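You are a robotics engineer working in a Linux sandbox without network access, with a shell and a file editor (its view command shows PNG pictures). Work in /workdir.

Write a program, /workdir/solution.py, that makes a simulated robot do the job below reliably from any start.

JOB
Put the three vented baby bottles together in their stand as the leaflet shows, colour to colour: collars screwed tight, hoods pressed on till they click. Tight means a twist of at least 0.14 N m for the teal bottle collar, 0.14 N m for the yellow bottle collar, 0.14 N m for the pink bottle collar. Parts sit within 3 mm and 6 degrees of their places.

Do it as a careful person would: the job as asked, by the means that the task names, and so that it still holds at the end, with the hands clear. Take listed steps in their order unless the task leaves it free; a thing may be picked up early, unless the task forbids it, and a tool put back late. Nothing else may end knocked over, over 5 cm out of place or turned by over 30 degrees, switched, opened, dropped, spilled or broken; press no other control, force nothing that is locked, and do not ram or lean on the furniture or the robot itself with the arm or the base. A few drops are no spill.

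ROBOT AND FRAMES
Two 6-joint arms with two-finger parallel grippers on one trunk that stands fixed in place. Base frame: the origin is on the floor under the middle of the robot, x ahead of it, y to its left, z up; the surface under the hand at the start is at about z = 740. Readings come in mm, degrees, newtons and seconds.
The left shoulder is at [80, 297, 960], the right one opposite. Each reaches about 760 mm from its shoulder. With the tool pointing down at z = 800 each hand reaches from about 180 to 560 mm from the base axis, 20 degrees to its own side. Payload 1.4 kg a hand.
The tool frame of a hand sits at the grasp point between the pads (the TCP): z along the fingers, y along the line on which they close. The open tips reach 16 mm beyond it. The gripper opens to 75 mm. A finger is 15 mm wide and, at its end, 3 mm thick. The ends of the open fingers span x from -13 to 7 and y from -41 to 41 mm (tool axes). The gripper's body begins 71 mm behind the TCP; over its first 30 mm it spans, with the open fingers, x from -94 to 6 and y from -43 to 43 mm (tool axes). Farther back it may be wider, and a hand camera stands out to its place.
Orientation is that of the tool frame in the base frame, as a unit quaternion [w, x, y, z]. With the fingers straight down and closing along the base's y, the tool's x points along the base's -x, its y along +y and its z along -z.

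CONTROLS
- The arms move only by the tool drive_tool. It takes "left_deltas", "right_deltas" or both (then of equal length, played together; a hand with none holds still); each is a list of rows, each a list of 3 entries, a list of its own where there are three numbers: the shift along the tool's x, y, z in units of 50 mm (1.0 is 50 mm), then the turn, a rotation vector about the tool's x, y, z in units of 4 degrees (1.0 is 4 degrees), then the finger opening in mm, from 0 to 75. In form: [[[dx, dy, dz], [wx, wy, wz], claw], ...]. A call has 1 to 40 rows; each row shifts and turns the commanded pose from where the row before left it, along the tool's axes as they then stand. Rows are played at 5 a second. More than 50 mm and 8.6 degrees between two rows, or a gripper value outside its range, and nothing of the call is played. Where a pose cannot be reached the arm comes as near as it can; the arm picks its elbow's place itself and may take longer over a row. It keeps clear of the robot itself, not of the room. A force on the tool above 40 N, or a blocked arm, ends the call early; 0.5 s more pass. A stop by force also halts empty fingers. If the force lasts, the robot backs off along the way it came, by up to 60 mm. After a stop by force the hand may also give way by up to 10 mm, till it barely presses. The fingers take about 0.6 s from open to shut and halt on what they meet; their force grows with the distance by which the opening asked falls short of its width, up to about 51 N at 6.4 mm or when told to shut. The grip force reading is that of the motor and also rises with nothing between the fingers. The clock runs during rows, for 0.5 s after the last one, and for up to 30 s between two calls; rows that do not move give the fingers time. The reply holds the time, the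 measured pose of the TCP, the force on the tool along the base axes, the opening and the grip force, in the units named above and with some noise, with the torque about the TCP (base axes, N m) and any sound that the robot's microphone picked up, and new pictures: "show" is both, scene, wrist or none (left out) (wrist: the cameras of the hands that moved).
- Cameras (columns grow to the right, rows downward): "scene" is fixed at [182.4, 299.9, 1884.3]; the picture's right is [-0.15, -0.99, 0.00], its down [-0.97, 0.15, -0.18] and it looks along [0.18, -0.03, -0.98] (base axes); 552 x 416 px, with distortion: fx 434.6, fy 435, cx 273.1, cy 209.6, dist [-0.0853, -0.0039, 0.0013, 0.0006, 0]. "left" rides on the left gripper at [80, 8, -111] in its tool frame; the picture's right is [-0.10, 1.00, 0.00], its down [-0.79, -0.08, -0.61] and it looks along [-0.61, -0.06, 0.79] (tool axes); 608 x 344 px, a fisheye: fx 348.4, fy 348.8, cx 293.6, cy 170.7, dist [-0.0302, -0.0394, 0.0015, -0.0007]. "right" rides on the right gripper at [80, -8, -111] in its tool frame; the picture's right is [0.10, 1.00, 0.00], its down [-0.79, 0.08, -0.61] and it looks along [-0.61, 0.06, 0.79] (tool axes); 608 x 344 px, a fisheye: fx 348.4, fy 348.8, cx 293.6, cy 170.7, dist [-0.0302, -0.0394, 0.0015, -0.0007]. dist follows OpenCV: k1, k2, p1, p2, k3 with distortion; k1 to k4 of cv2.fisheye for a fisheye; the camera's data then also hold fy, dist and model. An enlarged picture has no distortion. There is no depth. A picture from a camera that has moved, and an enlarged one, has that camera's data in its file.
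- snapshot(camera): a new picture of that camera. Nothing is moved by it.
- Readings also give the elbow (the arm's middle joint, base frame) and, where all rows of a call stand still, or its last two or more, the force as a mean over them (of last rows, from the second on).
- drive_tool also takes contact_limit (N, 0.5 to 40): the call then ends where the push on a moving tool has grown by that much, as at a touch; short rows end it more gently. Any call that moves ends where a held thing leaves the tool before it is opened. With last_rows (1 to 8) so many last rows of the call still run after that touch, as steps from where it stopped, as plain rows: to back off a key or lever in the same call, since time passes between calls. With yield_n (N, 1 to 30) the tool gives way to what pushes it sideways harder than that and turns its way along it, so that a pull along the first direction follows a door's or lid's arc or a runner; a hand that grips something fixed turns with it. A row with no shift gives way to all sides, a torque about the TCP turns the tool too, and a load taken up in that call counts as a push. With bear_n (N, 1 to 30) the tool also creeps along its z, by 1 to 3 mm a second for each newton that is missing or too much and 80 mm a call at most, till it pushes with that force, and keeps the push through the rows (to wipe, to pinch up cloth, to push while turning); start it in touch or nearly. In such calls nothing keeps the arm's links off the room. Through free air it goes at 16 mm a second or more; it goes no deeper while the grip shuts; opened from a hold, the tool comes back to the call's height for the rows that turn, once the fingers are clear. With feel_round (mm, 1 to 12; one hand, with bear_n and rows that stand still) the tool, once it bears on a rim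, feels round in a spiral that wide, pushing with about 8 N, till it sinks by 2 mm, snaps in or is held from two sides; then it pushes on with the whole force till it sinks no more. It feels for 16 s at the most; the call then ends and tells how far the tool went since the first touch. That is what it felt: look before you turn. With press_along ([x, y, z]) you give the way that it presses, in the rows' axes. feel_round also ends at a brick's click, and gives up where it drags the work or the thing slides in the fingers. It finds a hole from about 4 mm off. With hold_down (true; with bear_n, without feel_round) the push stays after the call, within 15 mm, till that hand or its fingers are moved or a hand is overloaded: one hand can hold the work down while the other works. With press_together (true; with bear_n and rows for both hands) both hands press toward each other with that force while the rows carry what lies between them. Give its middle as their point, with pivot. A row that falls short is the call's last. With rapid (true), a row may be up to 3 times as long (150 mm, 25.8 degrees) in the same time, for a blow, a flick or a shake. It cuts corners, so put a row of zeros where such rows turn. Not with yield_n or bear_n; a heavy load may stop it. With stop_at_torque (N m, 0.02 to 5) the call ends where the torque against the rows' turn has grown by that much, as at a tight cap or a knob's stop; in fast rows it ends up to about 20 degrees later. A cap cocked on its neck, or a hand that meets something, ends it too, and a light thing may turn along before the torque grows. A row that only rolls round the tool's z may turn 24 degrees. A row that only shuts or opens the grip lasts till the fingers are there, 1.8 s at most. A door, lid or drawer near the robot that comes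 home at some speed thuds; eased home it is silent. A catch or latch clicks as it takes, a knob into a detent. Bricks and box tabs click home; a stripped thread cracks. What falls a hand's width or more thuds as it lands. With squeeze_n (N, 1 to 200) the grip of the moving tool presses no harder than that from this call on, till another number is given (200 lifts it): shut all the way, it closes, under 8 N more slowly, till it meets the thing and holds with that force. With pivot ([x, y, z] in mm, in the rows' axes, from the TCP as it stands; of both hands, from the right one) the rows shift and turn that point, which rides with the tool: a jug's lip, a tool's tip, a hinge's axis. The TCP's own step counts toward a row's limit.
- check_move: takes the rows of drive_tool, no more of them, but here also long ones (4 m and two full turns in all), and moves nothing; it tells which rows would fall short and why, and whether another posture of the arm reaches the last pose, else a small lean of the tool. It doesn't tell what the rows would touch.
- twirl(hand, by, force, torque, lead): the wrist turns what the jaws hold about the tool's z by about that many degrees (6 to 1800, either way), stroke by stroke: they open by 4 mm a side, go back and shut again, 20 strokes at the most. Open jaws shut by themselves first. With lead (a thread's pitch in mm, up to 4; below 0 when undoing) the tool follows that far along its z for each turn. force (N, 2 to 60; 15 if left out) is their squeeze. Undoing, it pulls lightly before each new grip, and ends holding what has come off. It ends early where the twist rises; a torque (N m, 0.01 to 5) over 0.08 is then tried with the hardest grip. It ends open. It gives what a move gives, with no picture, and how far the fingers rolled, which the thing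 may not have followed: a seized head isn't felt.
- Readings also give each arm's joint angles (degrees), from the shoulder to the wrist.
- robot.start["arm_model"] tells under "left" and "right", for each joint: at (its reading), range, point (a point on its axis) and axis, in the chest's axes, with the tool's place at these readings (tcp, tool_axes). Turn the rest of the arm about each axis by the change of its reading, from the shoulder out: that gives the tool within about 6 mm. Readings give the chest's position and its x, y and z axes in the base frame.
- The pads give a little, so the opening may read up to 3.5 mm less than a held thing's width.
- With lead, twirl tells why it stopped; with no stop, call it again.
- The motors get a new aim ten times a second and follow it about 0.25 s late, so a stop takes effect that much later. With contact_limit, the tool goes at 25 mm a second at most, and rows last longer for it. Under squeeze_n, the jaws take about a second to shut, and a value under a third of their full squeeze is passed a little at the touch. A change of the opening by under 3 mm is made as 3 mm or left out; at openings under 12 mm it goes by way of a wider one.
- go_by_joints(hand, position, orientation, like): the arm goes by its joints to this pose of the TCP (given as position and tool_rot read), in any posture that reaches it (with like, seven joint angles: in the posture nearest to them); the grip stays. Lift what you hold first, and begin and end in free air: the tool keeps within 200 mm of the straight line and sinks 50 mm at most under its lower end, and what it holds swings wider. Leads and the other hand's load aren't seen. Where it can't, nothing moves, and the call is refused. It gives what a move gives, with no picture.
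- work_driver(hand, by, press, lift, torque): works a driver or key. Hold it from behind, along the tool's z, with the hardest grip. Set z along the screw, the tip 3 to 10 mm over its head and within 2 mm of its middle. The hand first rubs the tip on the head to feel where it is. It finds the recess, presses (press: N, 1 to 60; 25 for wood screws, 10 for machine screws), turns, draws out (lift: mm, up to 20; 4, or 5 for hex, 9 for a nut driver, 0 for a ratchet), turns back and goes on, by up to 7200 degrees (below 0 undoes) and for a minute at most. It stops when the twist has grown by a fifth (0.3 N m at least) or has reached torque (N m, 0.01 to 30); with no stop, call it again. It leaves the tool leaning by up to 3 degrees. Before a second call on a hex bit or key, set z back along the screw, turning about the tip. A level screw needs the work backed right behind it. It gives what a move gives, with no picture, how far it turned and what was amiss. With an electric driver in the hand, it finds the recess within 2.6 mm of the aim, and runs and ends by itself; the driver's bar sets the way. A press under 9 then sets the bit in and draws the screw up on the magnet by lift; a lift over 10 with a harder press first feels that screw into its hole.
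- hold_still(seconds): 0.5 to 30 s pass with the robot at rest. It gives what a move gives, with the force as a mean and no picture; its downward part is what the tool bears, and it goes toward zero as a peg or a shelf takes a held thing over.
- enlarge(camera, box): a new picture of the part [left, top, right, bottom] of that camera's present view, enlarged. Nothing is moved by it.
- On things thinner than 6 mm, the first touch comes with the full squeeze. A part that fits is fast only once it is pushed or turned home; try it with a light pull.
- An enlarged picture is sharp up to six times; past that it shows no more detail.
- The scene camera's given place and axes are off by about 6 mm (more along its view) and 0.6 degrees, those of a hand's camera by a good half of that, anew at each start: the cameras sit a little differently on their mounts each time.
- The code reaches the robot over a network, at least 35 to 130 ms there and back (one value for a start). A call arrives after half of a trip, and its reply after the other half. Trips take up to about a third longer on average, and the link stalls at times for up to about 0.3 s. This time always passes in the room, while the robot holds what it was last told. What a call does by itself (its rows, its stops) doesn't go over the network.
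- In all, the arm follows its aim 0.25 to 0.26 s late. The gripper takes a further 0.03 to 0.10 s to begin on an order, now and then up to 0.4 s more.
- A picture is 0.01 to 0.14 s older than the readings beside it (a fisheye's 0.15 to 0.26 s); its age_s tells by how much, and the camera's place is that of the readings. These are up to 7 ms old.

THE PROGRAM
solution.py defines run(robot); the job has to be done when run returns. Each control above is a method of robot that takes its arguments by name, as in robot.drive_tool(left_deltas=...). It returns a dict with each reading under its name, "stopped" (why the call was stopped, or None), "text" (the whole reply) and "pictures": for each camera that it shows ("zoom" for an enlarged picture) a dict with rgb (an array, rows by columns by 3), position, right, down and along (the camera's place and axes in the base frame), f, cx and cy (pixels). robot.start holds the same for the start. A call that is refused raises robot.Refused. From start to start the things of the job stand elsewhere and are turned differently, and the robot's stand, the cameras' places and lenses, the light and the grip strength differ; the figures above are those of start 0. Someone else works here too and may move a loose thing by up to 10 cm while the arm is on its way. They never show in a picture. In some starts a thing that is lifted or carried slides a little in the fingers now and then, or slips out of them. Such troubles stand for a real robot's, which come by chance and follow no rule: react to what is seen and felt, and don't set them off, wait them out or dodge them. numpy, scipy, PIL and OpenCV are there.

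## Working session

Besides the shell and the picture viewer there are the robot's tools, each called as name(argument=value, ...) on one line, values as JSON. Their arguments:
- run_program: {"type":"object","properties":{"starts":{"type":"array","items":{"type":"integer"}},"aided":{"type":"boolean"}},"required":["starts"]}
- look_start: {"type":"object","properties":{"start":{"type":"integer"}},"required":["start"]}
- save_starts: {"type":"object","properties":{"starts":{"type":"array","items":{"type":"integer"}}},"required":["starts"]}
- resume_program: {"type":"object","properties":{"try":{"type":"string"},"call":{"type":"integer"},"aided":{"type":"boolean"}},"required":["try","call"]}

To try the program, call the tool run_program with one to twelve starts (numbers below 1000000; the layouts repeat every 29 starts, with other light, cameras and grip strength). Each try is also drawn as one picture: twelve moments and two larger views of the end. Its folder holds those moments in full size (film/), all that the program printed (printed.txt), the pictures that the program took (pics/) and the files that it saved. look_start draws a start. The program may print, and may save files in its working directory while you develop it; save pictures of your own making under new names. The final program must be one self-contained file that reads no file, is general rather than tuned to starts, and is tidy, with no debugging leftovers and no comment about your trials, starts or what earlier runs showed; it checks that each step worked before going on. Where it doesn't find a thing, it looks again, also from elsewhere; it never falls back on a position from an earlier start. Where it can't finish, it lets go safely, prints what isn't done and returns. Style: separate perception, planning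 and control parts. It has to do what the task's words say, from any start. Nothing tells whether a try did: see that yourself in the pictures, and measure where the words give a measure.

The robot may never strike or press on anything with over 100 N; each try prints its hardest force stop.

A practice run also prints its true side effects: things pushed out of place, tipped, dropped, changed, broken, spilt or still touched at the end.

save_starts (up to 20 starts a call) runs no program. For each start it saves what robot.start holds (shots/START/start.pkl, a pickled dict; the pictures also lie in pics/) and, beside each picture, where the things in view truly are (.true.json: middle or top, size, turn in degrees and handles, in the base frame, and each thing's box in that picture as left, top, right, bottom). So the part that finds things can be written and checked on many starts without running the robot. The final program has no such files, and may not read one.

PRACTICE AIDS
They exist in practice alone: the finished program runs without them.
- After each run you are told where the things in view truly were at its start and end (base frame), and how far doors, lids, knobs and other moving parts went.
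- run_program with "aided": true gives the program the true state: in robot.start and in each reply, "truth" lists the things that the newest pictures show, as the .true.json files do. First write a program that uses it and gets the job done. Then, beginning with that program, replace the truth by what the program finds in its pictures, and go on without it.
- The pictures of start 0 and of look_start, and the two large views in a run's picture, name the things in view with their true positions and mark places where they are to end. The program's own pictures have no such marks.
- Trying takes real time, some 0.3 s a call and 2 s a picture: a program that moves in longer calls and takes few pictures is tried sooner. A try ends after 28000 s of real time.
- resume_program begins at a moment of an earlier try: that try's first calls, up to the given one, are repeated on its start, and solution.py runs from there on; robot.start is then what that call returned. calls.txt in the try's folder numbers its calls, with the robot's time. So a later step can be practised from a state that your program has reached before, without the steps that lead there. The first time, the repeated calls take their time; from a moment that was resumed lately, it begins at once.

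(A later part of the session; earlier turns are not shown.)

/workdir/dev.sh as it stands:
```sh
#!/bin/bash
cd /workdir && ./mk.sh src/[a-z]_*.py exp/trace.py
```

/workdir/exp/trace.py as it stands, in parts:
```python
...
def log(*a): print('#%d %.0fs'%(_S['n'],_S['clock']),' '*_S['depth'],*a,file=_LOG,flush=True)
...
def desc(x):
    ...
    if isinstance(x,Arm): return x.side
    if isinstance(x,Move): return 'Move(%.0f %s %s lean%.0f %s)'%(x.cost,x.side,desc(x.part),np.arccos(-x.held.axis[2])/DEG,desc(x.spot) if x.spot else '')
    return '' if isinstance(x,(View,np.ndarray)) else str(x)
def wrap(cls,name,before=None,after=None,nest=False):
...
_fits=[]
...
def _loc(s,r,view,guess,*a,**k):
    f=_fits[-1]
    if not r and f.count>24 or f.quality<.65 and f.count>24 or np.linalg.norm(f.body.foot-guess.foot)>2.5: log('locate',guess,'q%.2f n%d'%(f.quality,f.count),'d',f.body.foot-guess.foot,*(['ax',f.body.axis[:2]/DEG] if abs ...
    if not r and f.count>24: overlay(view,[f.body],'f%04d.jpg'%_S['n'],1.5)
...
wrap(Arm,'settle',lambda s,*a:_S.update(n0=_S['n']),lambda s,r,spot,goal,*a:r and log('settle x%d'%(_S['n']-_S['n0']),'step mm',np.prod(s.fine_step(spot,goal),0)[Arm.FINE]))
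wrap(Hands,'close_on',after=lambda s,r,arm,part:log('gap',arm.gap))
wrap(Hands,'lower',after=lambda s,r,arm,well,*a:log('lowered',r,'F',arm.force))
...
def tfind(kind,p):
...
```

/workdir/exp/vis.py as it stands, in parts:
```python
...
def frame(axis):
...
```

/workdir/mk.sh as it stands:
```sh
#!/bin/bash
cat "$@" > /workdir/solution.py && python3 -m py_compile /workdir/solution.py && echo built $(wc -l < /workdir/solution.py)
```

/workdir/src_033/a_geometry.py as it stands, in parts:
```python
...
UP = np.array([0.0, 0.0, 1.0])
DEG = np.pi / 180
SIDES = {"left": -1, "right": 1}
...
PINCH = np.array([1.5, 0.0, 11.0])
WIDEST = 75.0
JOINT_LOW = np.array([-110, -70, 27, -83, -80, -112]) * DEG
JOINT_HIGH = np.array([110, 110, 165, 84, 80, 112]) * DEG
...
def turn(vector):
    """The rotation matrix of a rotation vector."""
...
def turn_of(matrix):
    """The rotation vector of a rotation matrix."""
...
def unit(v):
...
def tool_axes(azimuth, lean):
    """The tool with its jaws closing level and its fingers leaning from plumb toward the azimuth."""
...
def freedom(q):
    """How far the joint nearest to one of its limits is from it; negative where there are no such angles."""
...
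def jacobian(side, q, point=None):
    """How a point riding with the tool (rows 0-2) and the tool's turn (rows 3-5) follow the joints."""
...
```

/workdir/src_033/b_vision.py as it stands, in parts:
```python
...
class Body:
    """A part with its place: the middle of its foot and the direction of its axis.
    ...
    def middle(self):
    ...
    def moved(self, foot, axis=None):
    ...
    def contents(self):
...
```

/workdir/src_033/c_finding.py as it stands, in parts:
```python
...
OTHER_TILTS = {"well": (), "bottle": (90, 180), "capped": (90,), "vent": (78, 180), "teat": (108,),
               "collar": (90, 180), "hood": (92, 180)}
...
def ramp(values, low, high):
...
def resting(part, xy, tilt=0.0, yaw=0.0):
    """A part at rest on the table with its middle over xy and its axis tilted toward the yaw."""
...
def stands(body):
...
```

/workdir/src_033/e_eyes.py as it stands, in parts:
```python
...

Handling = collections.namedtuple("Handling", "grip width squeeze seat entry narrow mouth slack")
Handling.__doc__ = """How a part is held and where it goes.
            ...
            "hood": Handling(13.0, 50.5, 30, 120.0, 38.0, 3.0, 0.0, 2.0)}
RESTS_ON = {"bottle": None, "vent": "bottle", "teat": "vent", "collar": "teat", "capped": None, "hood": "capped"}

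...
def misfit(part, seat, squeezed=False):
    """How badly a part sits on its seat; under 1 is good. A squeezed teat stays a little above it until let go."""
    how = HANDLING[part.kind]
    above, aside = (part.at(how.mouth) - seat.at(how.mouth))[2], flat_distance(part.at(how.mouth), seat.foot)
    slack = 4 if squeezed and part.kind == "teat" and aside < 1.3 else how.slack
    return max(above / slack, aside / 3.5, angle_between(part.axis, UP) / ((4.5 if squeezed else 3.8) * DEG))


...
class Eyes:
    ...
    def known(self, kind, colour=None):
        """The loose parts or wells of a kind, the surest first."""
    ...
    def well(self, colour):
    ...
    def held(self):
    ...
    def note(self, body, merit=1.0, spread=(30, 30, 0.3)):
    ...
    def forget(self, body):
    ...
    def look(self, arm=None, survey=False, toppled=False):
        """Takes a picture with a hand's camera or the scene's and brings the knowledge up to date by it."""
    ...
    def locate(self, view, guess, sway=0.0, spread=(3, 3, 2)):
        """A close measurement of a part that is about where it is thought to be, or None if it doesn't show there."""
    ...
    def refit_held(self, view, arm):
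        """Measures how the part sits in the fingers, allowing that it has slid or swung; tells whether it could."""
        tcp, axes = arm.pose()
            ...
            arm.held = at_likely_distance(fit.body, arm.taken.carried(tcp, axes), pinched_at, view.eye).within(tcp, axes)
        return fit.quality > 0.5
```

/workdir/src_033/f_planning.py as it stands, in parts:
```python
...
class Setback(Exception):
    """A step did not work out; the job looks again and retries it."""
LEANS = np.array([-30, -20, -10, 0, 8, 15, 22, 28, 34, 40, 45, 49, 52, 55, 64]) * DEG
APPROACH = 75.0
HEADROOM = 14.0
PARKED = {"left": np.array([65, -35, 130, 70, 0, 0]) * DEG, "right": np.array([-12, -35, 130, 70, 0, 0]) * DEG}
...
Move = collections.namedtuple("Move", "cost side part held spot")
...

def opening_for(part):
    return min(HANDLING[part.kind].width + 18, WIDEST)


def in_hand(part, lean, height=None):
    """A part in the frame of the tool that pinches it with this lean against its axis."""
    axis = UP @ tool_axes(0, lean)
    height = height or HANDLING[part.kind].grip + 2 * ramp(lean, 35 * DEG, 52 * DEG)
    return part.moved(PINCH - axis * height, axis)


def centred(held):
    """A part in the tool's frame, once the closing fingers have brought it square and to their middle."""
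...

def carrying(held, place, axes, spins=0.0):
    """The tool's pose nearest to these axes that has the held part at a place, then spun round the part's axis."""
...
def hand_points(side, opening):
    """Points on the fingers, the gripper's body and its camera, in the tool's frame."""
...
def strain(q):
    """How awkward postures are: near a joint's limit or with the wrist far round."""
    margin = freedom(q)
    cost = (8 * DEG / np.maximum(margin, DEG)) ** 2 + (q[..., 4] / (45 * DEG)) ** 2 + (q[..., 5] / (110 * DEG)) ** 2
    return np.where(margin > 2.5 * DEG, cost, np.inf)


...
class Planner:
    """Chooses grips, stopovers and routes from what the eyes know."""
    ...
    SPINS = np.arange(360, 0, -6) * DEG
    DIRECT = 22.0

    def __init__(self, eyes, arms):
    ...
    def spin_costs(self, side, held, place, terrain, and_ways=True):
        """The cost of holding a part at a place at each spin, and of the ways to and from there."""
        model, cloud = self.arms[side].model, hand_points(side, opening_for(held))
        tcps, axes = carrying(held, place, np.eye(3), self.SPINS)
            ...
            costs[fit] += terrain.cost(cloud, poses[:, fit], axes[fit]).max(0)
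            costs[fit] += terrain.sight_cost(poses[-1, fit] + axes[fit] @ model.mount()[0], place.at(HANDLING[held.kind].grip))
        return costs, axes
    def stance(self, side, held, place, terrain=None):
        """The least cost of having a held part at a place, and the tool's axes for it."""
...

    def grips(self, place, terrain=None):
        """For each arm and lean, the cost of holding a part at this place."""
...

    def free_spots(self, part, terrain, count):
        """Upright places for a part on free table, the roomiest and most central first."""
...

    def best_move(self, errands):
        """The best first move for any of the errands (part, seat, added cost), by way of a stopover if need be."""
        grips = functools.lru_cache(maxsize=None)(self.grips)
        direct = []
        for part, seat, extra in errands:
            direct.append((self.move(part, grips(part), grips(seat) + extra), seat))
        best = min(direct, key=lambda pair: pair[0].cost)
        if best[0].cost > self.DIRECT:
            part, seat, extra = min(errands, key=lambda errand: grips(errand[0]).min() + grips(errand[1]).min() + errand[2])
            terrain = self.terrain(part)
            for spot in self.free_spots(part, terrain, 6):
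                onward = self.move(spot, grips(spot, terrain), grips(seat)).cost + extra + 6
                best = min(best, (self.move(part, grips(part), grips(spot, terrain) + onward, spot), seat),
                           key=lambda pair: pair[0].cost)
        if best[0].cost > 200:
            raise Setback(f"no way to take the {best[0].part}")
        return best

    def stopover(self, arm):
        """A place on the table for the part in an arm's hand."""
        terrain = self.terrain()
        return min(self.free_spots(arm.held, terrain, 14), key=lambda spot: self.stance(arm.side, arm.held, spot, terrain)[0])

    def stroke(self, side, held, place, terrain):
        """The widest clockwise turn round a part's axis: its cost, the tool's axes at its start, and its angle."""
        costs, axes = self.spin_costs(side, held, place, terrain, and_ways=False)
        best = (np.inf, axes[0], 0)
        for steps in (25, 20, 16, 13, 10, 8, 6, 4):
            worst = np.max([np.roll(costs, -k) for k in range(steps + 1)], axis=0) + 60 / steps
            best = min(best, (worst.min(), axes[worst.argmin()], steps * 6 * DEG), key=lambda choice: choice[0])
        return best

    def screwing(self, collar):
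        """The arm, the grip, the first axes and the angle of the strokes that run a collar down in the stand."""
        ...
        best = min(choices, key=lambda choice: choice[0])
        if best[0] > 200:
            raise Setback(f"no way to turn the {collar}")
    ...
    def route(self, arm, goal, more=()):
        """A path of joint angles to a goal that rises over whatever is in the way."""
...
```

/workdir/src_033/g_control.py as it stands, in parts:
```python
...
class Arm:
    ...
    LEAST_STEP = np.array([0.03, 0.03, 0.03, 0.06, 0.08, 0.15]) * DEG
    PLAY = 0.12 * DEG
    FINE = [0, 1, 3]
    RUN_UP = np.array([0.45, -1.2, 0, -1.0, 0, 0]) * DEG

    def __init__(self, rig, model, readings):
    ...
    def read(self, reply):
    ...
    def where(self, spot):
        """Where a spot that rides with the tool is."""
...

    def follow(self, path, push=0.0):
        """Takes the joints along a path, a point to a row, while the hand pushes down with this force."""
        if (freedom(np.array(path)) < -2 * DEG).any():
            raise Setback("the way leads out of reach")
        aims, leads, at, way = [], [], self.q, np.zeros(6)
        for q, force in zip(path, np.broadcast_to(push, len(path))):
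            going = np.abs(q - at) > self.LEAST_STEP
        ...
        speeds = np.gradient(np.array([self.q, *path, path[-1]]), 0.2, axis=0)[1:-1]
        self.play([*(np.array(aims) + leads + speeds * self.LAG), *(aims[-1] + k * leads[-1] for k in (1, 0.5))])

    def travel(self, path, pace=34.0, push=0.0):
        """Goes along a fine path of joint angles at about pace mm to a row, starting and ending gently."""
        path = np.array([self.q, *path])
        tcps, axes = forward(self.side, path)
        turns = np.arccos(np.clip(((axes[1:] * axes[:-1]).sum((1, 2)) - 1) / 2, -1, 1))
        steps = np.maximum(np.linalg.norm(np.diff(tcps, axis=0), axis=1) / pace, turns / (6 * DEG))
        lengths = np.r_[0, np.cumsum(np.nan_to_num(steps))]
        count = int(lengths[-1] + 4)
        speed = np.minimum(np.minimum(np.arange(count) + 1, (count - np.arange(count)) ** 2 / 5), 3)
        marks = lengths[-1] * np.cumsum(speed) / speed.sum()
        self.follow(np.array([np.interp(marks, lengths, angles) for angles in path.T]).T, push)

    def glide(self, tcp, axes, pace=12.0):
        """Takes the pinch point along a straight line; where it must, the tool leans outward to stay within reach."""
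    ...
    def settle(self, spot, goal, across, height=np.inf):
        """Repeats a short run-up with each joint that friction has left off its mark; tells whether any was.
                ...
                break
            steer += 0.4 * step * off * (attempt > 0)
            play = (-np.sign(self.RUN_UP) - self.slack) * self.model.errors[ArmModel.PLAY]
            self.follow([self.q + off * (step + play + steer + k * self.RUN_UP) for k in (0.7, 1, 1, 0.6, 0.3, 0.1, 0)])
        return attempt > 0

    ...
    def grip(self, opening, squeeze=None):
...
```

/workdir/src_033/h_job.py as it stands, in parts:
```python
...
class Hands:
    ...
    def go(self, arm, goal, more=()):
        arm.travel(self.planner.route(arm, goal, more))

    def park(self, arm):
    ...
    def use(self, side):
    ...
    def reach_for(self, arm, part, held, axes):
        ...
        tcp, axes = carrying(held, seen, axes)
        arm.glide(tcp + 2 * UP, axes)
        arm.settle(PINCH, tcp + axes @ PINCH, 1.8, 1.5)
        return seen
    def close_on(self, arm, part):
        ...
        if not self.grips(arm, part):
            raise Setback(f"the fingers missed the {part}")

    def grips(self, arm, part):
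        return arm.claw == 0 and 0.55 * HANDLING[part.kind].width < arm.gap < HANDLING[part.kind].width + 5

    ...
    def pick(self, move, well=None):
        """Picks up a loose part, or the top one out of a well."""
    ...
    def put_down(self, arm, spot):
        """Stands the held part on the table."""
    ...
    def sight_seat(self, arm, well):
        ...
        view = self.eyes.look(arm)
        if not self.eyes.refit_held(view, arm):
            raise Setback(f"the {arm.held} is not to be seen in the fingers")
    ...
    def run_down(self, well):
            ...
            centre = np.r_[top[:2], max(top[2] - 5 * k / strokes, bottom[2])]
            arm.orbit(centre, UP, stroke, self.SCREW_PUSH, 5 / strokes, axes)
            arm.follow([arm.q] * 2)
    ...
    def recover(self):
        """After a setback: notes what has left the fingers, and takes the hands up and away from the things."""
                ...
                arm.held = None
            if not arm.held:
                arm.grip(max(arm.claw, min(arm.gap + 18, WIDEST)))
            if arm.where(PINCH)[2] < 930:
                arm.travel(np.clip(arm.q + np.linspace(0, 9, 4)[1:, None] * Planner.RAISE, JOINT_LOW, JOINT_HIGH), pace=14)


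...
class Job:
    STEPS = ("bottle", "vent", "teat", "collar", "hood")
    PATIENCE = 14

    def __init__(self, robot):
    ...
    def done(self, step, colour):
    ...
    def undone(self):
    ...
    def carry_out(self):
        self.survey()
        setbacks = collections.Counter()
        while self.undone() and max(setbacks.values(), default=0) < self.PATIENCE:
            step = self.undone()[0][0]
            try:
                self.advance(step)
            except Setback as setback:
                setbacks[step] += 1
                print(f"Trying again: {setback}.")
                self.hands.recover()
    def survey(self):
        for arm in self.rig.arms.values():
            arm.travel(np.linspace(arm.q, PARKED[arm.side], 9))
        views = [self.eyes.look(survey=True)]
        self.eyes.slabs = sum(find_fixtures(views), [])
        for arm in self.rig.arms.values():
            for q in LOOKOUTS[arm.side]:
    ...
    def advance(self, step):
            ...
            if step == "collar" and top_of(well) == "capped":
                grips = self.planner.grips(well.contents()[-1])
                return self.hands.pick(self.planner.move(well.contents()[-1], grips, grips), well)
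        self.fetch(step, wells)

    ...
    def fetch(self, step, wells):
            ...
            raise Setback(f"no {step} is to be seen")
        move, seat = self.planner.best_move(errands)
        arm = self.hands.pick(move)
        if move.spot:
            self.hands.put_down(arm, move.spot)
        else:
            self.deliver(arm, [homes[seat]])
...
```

```bash
cd /workdir && cat tmp/sub.py && cat > tmp/ed1.py <<'EOF'
exec(open('tmp/sub.py').read())
sub('src/g_control.py',[
('''    PLAY = 0.12 * DEG
''','''    PLAY = 0.12 * DEG
    SCATTER = np.array([0.1, 0.17, 0.25, 0.25, 0.2, 0.15]) * DEG
    DRIFT = np.r_[np.full(3, 0.45), np.full(3, 0.06 * DEG)]
'''),
('''    def follow(self, path, push=0.0):
        """Takes the joints along a path, a point to a row, while the hand pushes down with this force."""
        if (freedom(np.array(path)) < -2 * DEG).any():
            raise Setback("the way leads out of reach")
        aims, leads, at, way = [], [], self.q, np.zeros(6)
''','''    def follow(self, path, push=0.0, free=False):
        """Takes the joints along a path, a point to a row: through free air, or pushing down with some force."""
        if (freedom(np.array(path)) < min(freedom(self.q), 0) - 2 * DEG).any():
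            raise Setback("the way leads out of reach")
        aims, leads, start, at, way = [], [], self.q, self.q, np.zeros(6)
'''),
('''for k in (1, 0.5))])

    def travel(self, path, pace=34.0, push=0.0):
''','''for k in (1, 0.5))])
        if free:
            self.trim(path[-1], (way != 0) | (np.abs(self.q - start) > self.SCATTER))

    def trim(self, goal, moved):
        """The pose that the rows add up to drifts from the one reckoned here; what the joints miss by tells how far."""
        rates = (np.linalg.inv(jacobian(self.side, self.q)) * self.DRIFT / self.SCATTER[:, None])[moved]
        misses = np.clip((self.q - goal) / self.SCATTER, -3.5, 3.5)[moved]
        drift = self.DRIFT * np.linalg.solve(rates.T @ rates + np.eye(6), rates.T @ misses)
        self.aim = self.aim[0] + drift[:3], turn(drift[3:]) @ self.aim[1]

    def travel(self, path, pace=34.0, **manner):
'''),
('''for angles in path.T]).T, push)''','''for angles in path.T]).T, **manner)'''),
('''            steer += 0.4 * step * off * (attempt > 0)
''','''            steer += 0.3 * step * off * (attempt > 0)
'''),
('''            self.follow([self.q + off * (step + play + steer + k * self.RUN_UP) for k in (0.7, 1, 1, 0.6, 0.3, 0.1, 0)])
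''','''            stroke = np.outer((0.7, 1, 1, 0.6, 0.3, 0.1, 0), self.RUN_UP)
            self.follow(self.q + off * (step + play + steer + stroke), free=True)
'''),
])
between('src/e_eyes.py','Handling = collections','RESTS_ON =','''Handling = collections.namedtuple("Handling", "grip width least squeeze seat entry narrow mouth slack capture")
Handling.__doc__ = """How a part is held and where it goes.

grip, width: the height at which it is pinched and its width there; least: the narrowest gap that still holds it;
squeeze: the force on it (N); seat: the height of its foot in the stand;
entry: how far above that it is clear of what lies below; narrow: how far above that the close fit begins;
mouth: the height on the part of the rim that enters that fit; slack: how much too high it may seem and be home;
capture: from how far aside it slips home by itself when it is let go or pressed.
"""
HANDLING = {"bottle": Handling(64.0, 52.0, 35, 25, 8.0, 24.0, 22.0, 0.0, 5.0, 0),
            "vent": Handling(85.0, 14.0, 4, 15, 44.0, 72.0, 4.0, 68.0, 1.8, 0),
            "teat": Handling(10.5, 30.4, 16, 8, 118.0, 13.0, 2.5, 0.0, 1.8, 1.3),
            "collar": Handling(9.5, 49.0, 35, 25, 109.0, 49.0, 8.0, 0.0, 3.0, 0),
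            "capped": Handling(105.5, 49.0, 35, 35, 8.0, 24.0, 22.0, 0.0, 5.0, 0),
            "hood": Handling(13.0, 50.5, 35, 30, 120.0, 38.0, 3.0, 0.0, 2.0, 2.3)}
''')
sub('src/e_eyes.py',[
('''    """How badly a part sits on its seat; under 1 is good. A squeezed teat stays a little above it until let go."""''',
'''    """How badly a part sits on its seat; under 1 is good. In the fingers it may hover a little above it."""'''),
('''    slack = 4 if squeezed and part.kind == "teat" and aside < 1.3 else how.slack''','''    slack = 4.2 if squeezed and aside < how.capture else how.slack'''),
('''allowing that it has slid or swung; tells whether it could."""''','''allowing that it has slid or swung; tells whether it shows there."""'''),
('''        return fit.quality > 0.5
''','''        return fit.quality > 0.33
'''),
])
sub('src/f_planning.py',[
('''APPROACH = 75.0
''','''SIDE_LEANS = np.array([-150, -135, -120, -105, -90, -75, -60, -45, 78, 90, 105, 120, 135, 150]) * DEG
APPROACH = 75.0
'''),
('''def opening_for(part):
    return min(HANDLING[part.kind].width + 18, WIDEST)
''','''def opening_for(place):
    """How far the fingers open round a part at a place; round an upright vent, wider than its flange."""
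    return 54.0 if place.kind == "vent" and place.axis[2] > 0.9 else HANDLING[place.kind].width + 18
'''),
('''    height = height or HANDLING[part.kind].grip + 2 * ramp(lean, 35 * DEG, 52 * DEG)
    return part.moved(PINCH - axis * height, axis)
''','''    height = height or HANDLING[part.kind].grip + 2.2 * ramp(lean ** 2, 0, (50 * DEG) ** 2)
    return part.moved(PINCH - axis * height, axis)


def holds(part):
    """The ways to hold a part that serve to set it into its place."""
    return [in_hand(part, lean) for lean in LEANS]


def side_holds(part):
    """More ways to hold a part, which only serve to lay it down elsewhere; a vent may be taken by its tube."""
    if part.kind != "vent":
        return [in_hand(part, lean, HANDLING[part.kind].grip) for lean in SIDE_LEANS]
    return [in_hand(part, lean * DEG) for lean in (-42, 78, 88, 97)] + [
        in_hand(part, lean, 36) for lean in SIDE_LEANS if not -50 * DEG < lean < 85 * DEG]
'''),
('''(q[..., 5] / (110 * DEG)) ** 2
''','''(q[..., 5] / (110 * DEG)) ** 2
    cost += (np.maximum(50 * DEG - q[..., 2], 0) / (12 * DEG)) ** 2
'''),
('''near a joint's limit or with the wrist far round."""''','''near a joint's limit, with the wrist far round or the elbow almost straight."""'''),
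('hand_points(side, opening_for(held))','hand_points(side, opening_for(place))'),
('''place.at(HANDLING[held.kind].grip))''','''place.at((PINCH - held.foot) @ held.axis))'''),
('''    DIRECT = 22.0
''','''    DIRECT, AWKWARD, HOPELESS = 22.0, 70.0, 200.0
'''),
('''        if best[0] > 200:''','''        if best[0] > self.HOPELESS:'''),
])
between('src/f_planning.py','    def grips(self, place','    def free_spots','''    def grips(self, place, terrain=None, ways=holds):
        """For each arm and each way to hold it, the cost of having a part at this place."""
        terrain = terrain or self.terrain(place)
        return np.array([[self.stance(side, held, place, terrain)[0] for held in ways(place)] for side in SIDES])

    def move(self, part, costs, spot=None, ways=holds):
        """The best of the grips that have these costs."""
        costs = costs + (((LEANS - 12 * DEG) / (25 * DEG)) ** 2 if ways is holds else 5)
        arm, way = np.unravel_index(costs.argmin(), costs.shape)
        return Move(costs.min(), list(SIDES)[arm], part, ways(part)[way], spot)

''')
between('src/f_planning.py','    def best_move(','    def stroke(','''    def best_move(self, errands):
        """The best first move for any of the errands (part, seat, added cost) and its seat; by stopovers if need be."""
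        grips = functools.lru_cache(maxsize=None)(self.grips)
        choices = [(self.move(part, grips(part) + grips(seat) + extra), seat) for part, seat, extra in errands]
        part, seat, extra = min(errands, key=lambda errand: grips(errand[0]).min() + grips(errand[1]).min() + errand[2])
        terrain = self.terrain(part)

        def best():
            return min(choices, key=lambda choice: choice[0].cost)

        def onward(spot):
            return self.move(spot, grips(spot, terrain) + grips(seat)).cost + extra + 6

        if best()[0].cost > self.DIRECT:
            choices += [(self.move(part, grips(part) + grips(spot, terrain) + onward(spot), spot), seat)
                        for spot in self.free_spots(part, terrain, 6)]
        if best()[0].cost > self.AWKWARD:
            for spot in self.free_spots(part, terrain, 3):
                for laid in ways_to_lie(spot):
                    stood_up = self.move(laid, grips(laid, terrain) + grips(spot, terrain)).cost + onward(spot) + 15
                    rest = min(onward(laid), stood_up) + 15
                    choices += [(self.move(part, grips(part, terrain, ways) + grips(laid, terrain, ways) + rest, laid, ways), seat)
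                                for ways in (holds, side_holds) if rest < best()[0].cost]
        return best()

    def stopover(self, arm):
        """A place on the table for the part in an arm's hand: upright if that can be done."""
        terrain = self.terrain()
        spots = self.free_spots(arm.held, terrain, 14)
        return min(spots + ways_to_lie(spots[0]),
                   key=lambda spot: self.stance(arm.side, arm.held, spot, terrain)[0] + 50 * (not stands(spot)))

''')
sub('src/f_planning.py',[('''def centred(held):''','''def ways_to_lie(part):
    return [resting(part, part.middle()[:2], OTHER_TILTS[part.kind][0] * DEG, yaw * DEG) for yaw in range(0, 360, 45)]


def centred(held):''')])
sub('src/h_job.py',[
('arm.travel(self.planner.route(arm, goal, more))','arm.travel(self.planner.route(arm, goal, more), free=True)'),
('''        arm.glide(tcp + 2 * UP, axes)
        arm.settle(''','''        arm.glide(tcp + 3 * UP, axes)
        closer = self.eyes.locate(self.eyes.look(arm), seen, 0 if stands(part) else 2 * DEG, (1.5, 1.5, 1.5))
        seen = closer or seen
        tcp, axes = carrying(held, seen, axes)
        arm.settle('''),
('''            raise Setback(f"the fingers missed the {part}")''','''            raise Setback(f"the fingers missed the {part} and stopped {arm.gap:.0f} mm apart")'''),
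('0.55 * HANDLING[part.kind].width < arm.gap','HANDLING[part.kind].least < arm.gap'),
('''        if not self.eyes.refit_held(view, arm):''','''        if not (self.grips(arm, arm.held) and self.eyes.refit_held(view, arm)):'''),
('self.SCREW_PUSH, 5 / strokes, axes)','self.SCREW_PUSH, 5 / strokes, axes)'),
('''            if not arm.held:
                arm.grip(max(arm.claw, min(arm.gap + 18, WIDEST)))
            if arm.where(PINCH)[2] < 930:
                arm.travel(np.clip(arm.q + np.linspace(0, 9, 4)[1:, None] * Planner.RAISE, JOINT_LOW, JOINT_HIGH), pace=14)
''','''            with contextlib.suppress(Setback):
                if not arm.held:
                    arm.grip(max(arm.claw, arm.gap + 18))
                if arm.where(PINCH)[2] < 930:
                    path = arm.q + np.outer((3, 6, 9), Planner.RAISE)
                    arm.travel(np.clip(path, JOINT_LOW + DEG, JOINT_HIGH - DEG), pace=14)
'''),
('''    PATIENCE = 14
''','''    PATIENCE = 28
'''),
('''        setbacks = collections.Counter()
        while self.undone() and max(setbacks.values(), default=0) < self.PATIENCE:
            step = self.undone()[0][0]
            try:
                self.advance(step)
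            except Setback as setback:
                setbacks[step] += 1
''','''        rounds = collections.Counter()
        while self.undone() and max(rounds.values(), default=0) < self.PATIENCE:
            step = self.undone()[0][0]
            rounds[step] += 1
            try:
                self.advance(step)
            except Setback as setback:
'''),
('''                grips = self.planner.grips(well.contents()[-1])
                return self.hands.pick(self.planner.move(well.contents()[-1], grips, grips), well)
''','''                bottle = well.contents()[-1]
                return self.hands.pick(self.planner.move(bottle, 2 * self.planner.grips(bottle)), well)
'''),
('''        move, seat = self.planner.best_move(errands)
''','''        move, seat = self.planner.best_move(errands)
        if move.cost > Planner.HOPELESS:
            self.eyes.forget(move.part)
            raise Setback(f"there is no way to take the {move.part} where it seems to be")
'''),
('''        for arm in self.rig.arms.values():
            if arm.held:
                self.hands.put_down(arm, self.planner.stopover(arm))
            self.hands.park(arm)
''','''        """Puts down whatever is still held and takes the hands away."""
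        for arm in 2 * list(self.rig.arms.values()):
            try:
                if arm.held:
                    self.hands.put_down(self.hands.use(arm.side), self.planner.stopover(arm))
                self.hands.park(arm)
            except Setback:
                self.hands.recover()
'''),
])
sub('exp/trace.py',[
("np.arccos(-x.held.axis[2])/DEG,desc","np.arctan2(-x.held.axis[0],-x.held.axis[2])/DEG,desc"),
("wrap(Hands,'close_on',","""def _tr0(s,goal,moved): _S['aim']=s.aim
def _tr(s,r,goal,moved):
    d=_S.setdefault('drift',{}).setdefault(s.side,[np.eye(3),np.zeros(3)]); R=s.aim[1]@_S['aim'][1].T
    d[0],d[1]=R@d[0],R@(d[1]+[400,0,850]-_S['aim'][0])+s.aim[0]-[400,0,850]
    print(_S['n'],s.side,*np.round((s.q-goal)/DEG,2),*moved.astype(int),*np.round(d[1],2),*np.round(turn_of(d[0])/DEG,2),*np.round(s.q/DEG),file=_TRIM,flush=True)
_TRIM=open('trim.txt','w'); wrap(Arm,'trim',_tr0,_tr)
def _rf(s,r,arm,part,held,axes):
    t=tfind(part.kind,r.middle()); a,b=_S['locs'][-2:]; out=unit((r.middle()-_S['view'].eye)*[1,1,0]); B=np.array([out,np.cross(UP,out),UP])
    log('reach',part.kind,'q%.2f/%.2f'%(a[1],b[1]),'closer',B@(b[0].foot-a[0].foot) if b[0] else None,'z %.1f'%r.foot[2])
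wrap(Hands,'reach_for',after=_rf)
wrap(Hands,'close_on',"""),
("    f=_fits[-1]\n","    f=_fits[-1]; _S['locs']=_S.get('locs',[])[-3:]+[(r,max(x.quality for x in _fits[-2:]))]\n"),
])
EOF
python3 tmp/ed1.py && ./dev.sh && cat tmp/t9.py && python3 - <<'EOF'
import numpy as np
exec(open('/workdir/src/a_geometry.py').read())
print(UP@tool_axes(0,30*DEG))
EOF
```

```text
def sub(p,pairs):
    p='/workdir/'+p; s=open(p).read()
    for a,b in pairs:
        assert s.count(a)==1,(p,a,s.count(a))
        s=s.replace(a,b)
    open(p,'w').write(s)
def between(p,a,b,new):
    p='/workdir/'+p; s=open(p).read(); assert s.count(a)==1,(a,s.count(a)); i=s.index(a); j=s.index(b,i+1) if b else len(s)
    open(p,'w').write(s[:i]+new+s[j:])
built 2293
exec(open('/workdir/tmp/off.py').read())
import json
class FakeArm:
    held=None; gap=75
    def __init__(s,side,model): s.side,s.model,s.q=side,model,PARKED[side]
def world(i):
    T={}
    for c in ('scene','left','right'):
        for t in json.load(open(f'/workdir/shots/{i}/pics/000_{c}.true.json'))['things']: T[(t['name'],tuple(t['centre']))]=t
    at=Atlas(); arms={s:FakeArm(s,at.models[s]) for s in SIDES}; E=Eyes(None,arms,at)
    for b in truth_bodies(T.values()):
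        if b.foot[2]<745: b.foot[2]=740
        E.note(b,5)
    v=View(pickle.load(open(f'/workdir/shots/{i}/start.pkl','rb'))['pictures']['scene']); E.slabs=sum(find_fixtures([v]),[])
    return E,Planner(E,arms),arms
def sim(i):
    E,P,arms=world(i); log=[]; t0=time.time()
    for kind in ('bottle','vent','teat','collar','hood'):
        todo=sorted(COLOURS,key=lambda c:-E.well(c).foot[0])
        for n in range(9):
            if not todo: break
            seats={c:Body(kind,c if kind not in('vent','teat') else None,E.well(c).at(HANDLING[kind].seat)) for c in todo}
            try: m,seat=P.best_move([(p,seats[c],3*k) for k,c in enumerate(todo) for p in E.known(kind,seats[c].colour)])
            except Setback as e: log.append('FAIL '+str(e)); break
            lean=round(np.arccos(-m.held.axis[2])/DEG); log.append(f"{kind[0]}{m.side[0].upper()}{lean}{'*' if m.spot else ''}:{m.cost:.0f}"); E.forget(m.part)
            if m.spot: E.note(m.spot,5); continue
            c=[c for c in todo if seats[c] is seat][0]; todo.remove(c); E.stacks[c].append(seat.moved(seat.foot-E.well(c).foot))
            if kind=='collar':
                side,held,axes,angle=P.screwing(seat); log.append(f"S{side[0]}{round(np.arccos(-held.axis[2])/DEG)}/{angle/DEG:.0f}")
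                cap=Body('capped',c,E.well(c).at(8)); g=P.grips(cap); m=P.move(cap,g,g); E.stacks[c].clear(); A=arms[m.side]; A.held=m.held
                pl,ax,an,h,hx=P.meeting(A,arms['left' if m.side=='right' else 'right']); A.held=None; log.append(f"M{m.cost:.0f}@{pl.at(105.5).round()}/{an/DEG:.0f}".replace(' ','').replace('.',',')); E.stacks[c].append(cap.moved(8*UP))
    print(i,'%.0fs'%(time.time()-t0),' '.join(log),flush=True)
if __name__=='__main__':
    for i in (map(int,sys.argv[1:]) if sys.argv[1:] else range(20)): sim(i)
[-0.5        0.        -0.8660254]
```

```bash
cd /workdir && cat tmp/off.py | head -20 && python3 - <<'EOF'
exec(open('tmp/sub.py').read())
sub('tmp/t9.py',[("m=P.move(cap,g,g)","m=P.move(cap,2*g)"),("lean=round(np.arccos(-m.held.axis[2])/DEG)","lean=round(np.arctan2(-m.held.axis[0],-m.held.axis[2])/DEG)"),("E.forget(m.part)\n","E.forget(m.part)\n            if m.cost>200: log.append('FAIL'); break\n")])
EOF
cat > tmp/t10.py <<'EOF'
__name__='x'
exec(open('/workdir/tmp/t9.py').read())
rng=np.random.default_rng(int(sys.argv[1]))
for kind,tilt in eval(sys.argv[2]):
  for rep in range(int(sys.argv[3])):
    i=rng.integers(20); E,P,arms=world(i); b=E.known(kind)[rng.integers(3)]; E.forget(b)
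    p=resting(b,b.foot[:2],tilt*DEG,rng.uniform(0,6.28)); E.note(p,5); w=E.well(b.colour or 'teal'); seat=Body(kind,b.colour,w.at(HANDLING[kind].seat)); log=[]; t0=time.time(); p0=p
    for n in range(4):
        m,_=P.best_move([(p,seat,0)]); lean=round(np.arctan2(-m.held.axis[0],-m.held.axis[2])/DEG)
        log.append(f"{m.side[0].upper()}{lean}h{(PINCH-m.held.foot)@m.held.axis:.0f}{'' if not m.spot else '*' if stands(m.spot) else '_'}:{m.cost:.0f}")
        if m.cost>200 or not m.spot: break
        E.forget(p); p=m.spot; E.note(p,5)
    print(i,kind,tilt,p0.middle()[:2].round(),'yaw %.0f'%(np.arctan2(p0.axis[1],p0.axis[0])/DEG),'%.0fs'%(time.time()-t0),*log,flush=True)
EOF
(python3 tmp/t9.py 1 2 5 6 10 11 > tmp/o1.txt 2>&1 &  python3 tmp/t10.py 0 "[('vent',78)]" 14; wait; cat tmp/o1.txt)
```

```text
import sys,glob,pickle,time; sys.path.insert(0,'/workdir')
from mont import montage
for f in sorted(glob.glob('/workdir/src/[a-g]_*.py')):
    if 'd_control' not in f: exec(compile(open(f).read(),f,'exec'))
exec(open('/workdir/exp/dev.py').read())
SURV={int(f.split('start')[1].split('/')[0]):f for f in sorted(glob.glob('/workdir/runs/02[34]_start*/survey.pkl'))}
def survey(i): return pickle.load(open(SURV[i],'rb'))
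def draw(view,bodies,scale=1.0):
    overlay(view,bodies,'/workdir/tmp/_o.png',scale); return cv2.imread('/workdir/tmp/_o.png')
def tbodies(D):
    T=list(D['truth'].values()); B=truth_bodies([t for t in T if t['tilt']<3]); return B
17 vent 78 [654. 550.] yaw 97 5s L88h87_:32 L55h87:5
6 vent 78 [557. 259.] yaw 6 5s L90h36_:30 R49h87:4
3 vent 78 [620. 595.] yaw -32 6s L90h36_:331
10 vent 78 [611. 144.] yaw -98 0s L55h87:5
12 vent 78 [529. 510.] yaw -24 5s L105h36_:31 R49h87:4
5 vent 78 [418. 541.] yaw 1 5s L105h36_:29 R45h87:3
7 vent 78 [590. 305.] yaw 12 5s L105h36_:31 R55h87:5
15 vent 78 [564. 376.] yaw 63 5s L105h36_:31 R45h87:4
1 vent 78 [491. 500.] yaw -165 6s L-75h36_:87 R52h87:4
1 vent 78 [239. 213.] yaw 152 6s L-90h36_:31 L45h87:5
8 vent 78 [497. 463.] yaw 45 6s L90h36_:33 L49h87:3
0 vent 78 [335. 330.] yaw -127 0s L45h87:4
5 vent 78 [317. 496.] yaw 138 0s L45h87:3
9 vent 78 [657. 425.] yaw -7 5s L105h36_:335
1 15s bL15:0 bL15:0 bL15:0 vL8:1 vL15:1 vL22:2 tR40:1 tL-10:2 tR-30:11 cL28:1 Sl8/150 M1@[340,20,940,]/150 cL15:0 Sl15/150 M1@[340,20,940,]/150 cR15:1 Sl15/150 M0@[340,20,900,]/150 hR40:2 hR28:1 hR22:1
2 12s bL15:0 bL8:0 bL8:0 vL28:1 vL22:1 vL40:1 tL15:0 tL15:0 tL45:2 cL22:5 Sl15/150 M1@[390,20,900,]/150 cL15:4 Sl15/150 M1@[390,20,900,]/150 cL55:11 Sl15/150 M1@[390,20,900,]/150 hL28:1 hL15:1 hR45:2
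5 13s bL15:0 bL8:1 bL64:10 vL22:0 vL22:0 vL22:1 tR45:5 tR34:4 tL52:9 cL49:3 Sl15/150 M1@[340,20,900,]/150 cL15:1 Sl15/150 M1@[390,70,900,]/120 cL15:0 Sl15/150 M1@[390,20,900,]/150 hL22:1 hL28:1 hL15:1
6 14s bL8:0 bL8:0 bL15:0 vL15:0 vL22:0 vL28:1 tR22:0 tR15:1 tR55:6 cR22:0 Sl8/150 M0@[390,-70,940,]/120 cR34:1 Sl8/150 M0@[390,-70,940,]/150 cR15:0 Sl15/150 M0@[340,-70,980,]/150 hL22:0 hR22:0 hR15:0
10 12s bL15:0 bL8:1 bL15:0 vL28:1 vL34:3 vL40:17 tL15:0 tL22:0 tR22:1 cL40:2 Sl8/150 M1@[390,70,900,]/120 cL22:1 Sl15/150 M1@[390,70,900,]/120 cL22:0 Sl22/120 M1@[390,-70,900,]/120 hR49:3 hR34:1 hR40:2
11 21s bL34:2 bL28:1 bL22:1 vL45:2 vL34:2 vL34:2 tL40:1 tL34:1 tL28:1 cL34:5 Sl28/60 M2@[390,70,980,]/120 cL49:6 Sl28/96 M1@[340,70,980,]/120 cL40:307 FAIL hR52:8 hR28*:11 hL28:4 hR45:304 FAIL
```

```bash
cd /workdir && cat > tmp/t11.py <<'EOF'
__name__='x'
exec(open('/workdir/tmp/t9.py').read())
np.set_printoptions(precision=0,suppress=True,linewidth=200)
E,P,arms=world(11)
for b in E.atlas.bodies:
    if b.kind in('collar','hood','well'): print(b,b.foot)
print([s.frame[0] for s in E.slabs])
for b in E.known('collar')+E.known('hood'): print(b,np.minimum(P.grips(b),999))
EOF
python3 tmp/t11.py; ls shots/11/pics
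```

```text
teal well [580. 177. 740.]
yellow well [588.  97. 740.]
pink well [596.  17. 740.]
teal collar [373. -75. 740.]
teal hood [ 605. -279.  740.]
yellow collar [340. 114. 740.]
yellow hood [ 614. -150.  740.]
pink collar [ 367. -223.  740.]
pink hood [ 513. -240.  740.]
[array([531., 480., 822.]), array([531., 480., 743.]), array([531., 568., 782.]), array([531., 392., 782.]), array([ 434., -309.,  870.]), array([ 437., -308.,  742.])]
teal collar [[  8. 301. 301. 301. 300. 300. 300. 300. 300.  51.   3.   3.   2.   6. 300.]
 [ 51. 301.  53.  56. 300. 300. 300. 300. 300. 300. 301. 302. 304. 306. 307.]]
yellow collar [[  1.   1.   0.   0.   0.   0.   0.   0.   0.   1.   1.   2.   3.   8. 303.]
 [  2.   1.   1.   1.   0.   0.   0.   0.   0.   0.   0.   1.   2.   6. 300.]]
pink collar [[999. 999. 999. 999. 999. 999. 999. 310. 305. 305. 305. 305. 305. 305. 305.]
 [306. 305. 305. 305. 305. 305. 305. 305. 306. 306. 306. 307. 307. 307. 308.]]
teal hood [[999. 999. 999. 999. 999. 999. 999. 999. 999. 999. 999. 999. 999. 999. 999.]
 [302.  18.   4. 999. 999.  14.   1.   1.   1.   2.   2.   2.   2.   4. 302.]]
yellow hood [[999. 999. 999. 999. 999. 999. 999. 999. 999. 999. 999. 999. 999. 999. 300.]
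 [304.  13. 999. 999. 999. 999.   5.   1.   1.   1.   1.   2.   2.   4. 303.]]
pink hood [[999. 999. 999. 999. 999. 999. 999. 999. 999. 999. 999. 999. 999. 302. 300.]
 [301. 301. 301. 301. 301. 301. 301. 301. 301. 301. 302. 302. 302. 302. 304.]]
000_left.json
000_left.png
000_left.true.json
000_right.json
000_right.png
000_right.true.json
000_scene.json
000_scene.png
000_scene.true.json
```

View /workdir/shots/11/pics/000_scene.png

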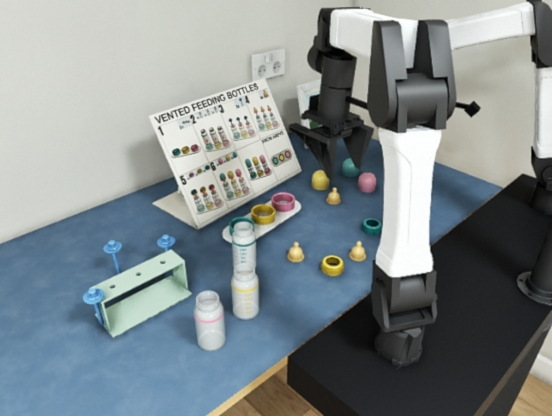

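```bash
cd /workdir && python3 - <<'EOF'
import json
for i in range(20):
    T={}
    for c in ('scene','left','right'):
        for t in json.load(open(f'shots/{i}/pics/000_{c}.true.json'))['things']: T[(t['name'],tuple(t['centre']))]=t
    print(i,[(t['centre'],t['tilt']) for t in T.values() if 'tube' in t['name'] and (t['tilt']>1 or t['centre'][2]>785)],[(t['name'],t['tilt']) for t in T.values() if 'tube' not in t['name'] and t['tilt']>1],[t['centre'][:2] for t in T.values() if 'stand' in t['name']])
EOF
cat exp/options.py; ./dev.sh
```

```text
0 [] [] [[444.0, 245.0]]
1 [] [] [[420.0, 99.0]]
2 [] [] [[483.0, 249.0]]
3 [] [] [[526.0, 250.0]]
4 [] [] [[450.0, 233.0]]
5 [([500.0, 525.0, 798.0], 9)] [] [[479.0, 170.0]]
6 [] [] [[334.0, 43.0]]
7 [] [] [[459.0, 205.0]]
8 [] [] [[380.0, 82.0]]
9 [] [] [[501.0, 110.0]]
10 [([562.0, 416.0, 755.0], 73)] [] [[484.0, 90.0]]
11 [([515.0, 578.0, 799.0], 1)] [] [[588.0, 97.0]]
12 [] [] [[360.0, 34.0]]
13 [] [] [[445.0, 149.0]]
14 [([518.0, 366.0, 799.0], 0)] [] [[438.0, 147.0]]
15 [] [] [[440.0, 174.0]]
16 [] [] [[499.0, -73.0]]
17 [] [] [[405.0, 267.0]]
18 [] [] [[626.0, 160.0]]
19 [] [] [[553.0, 74.0]]
built 2293
```

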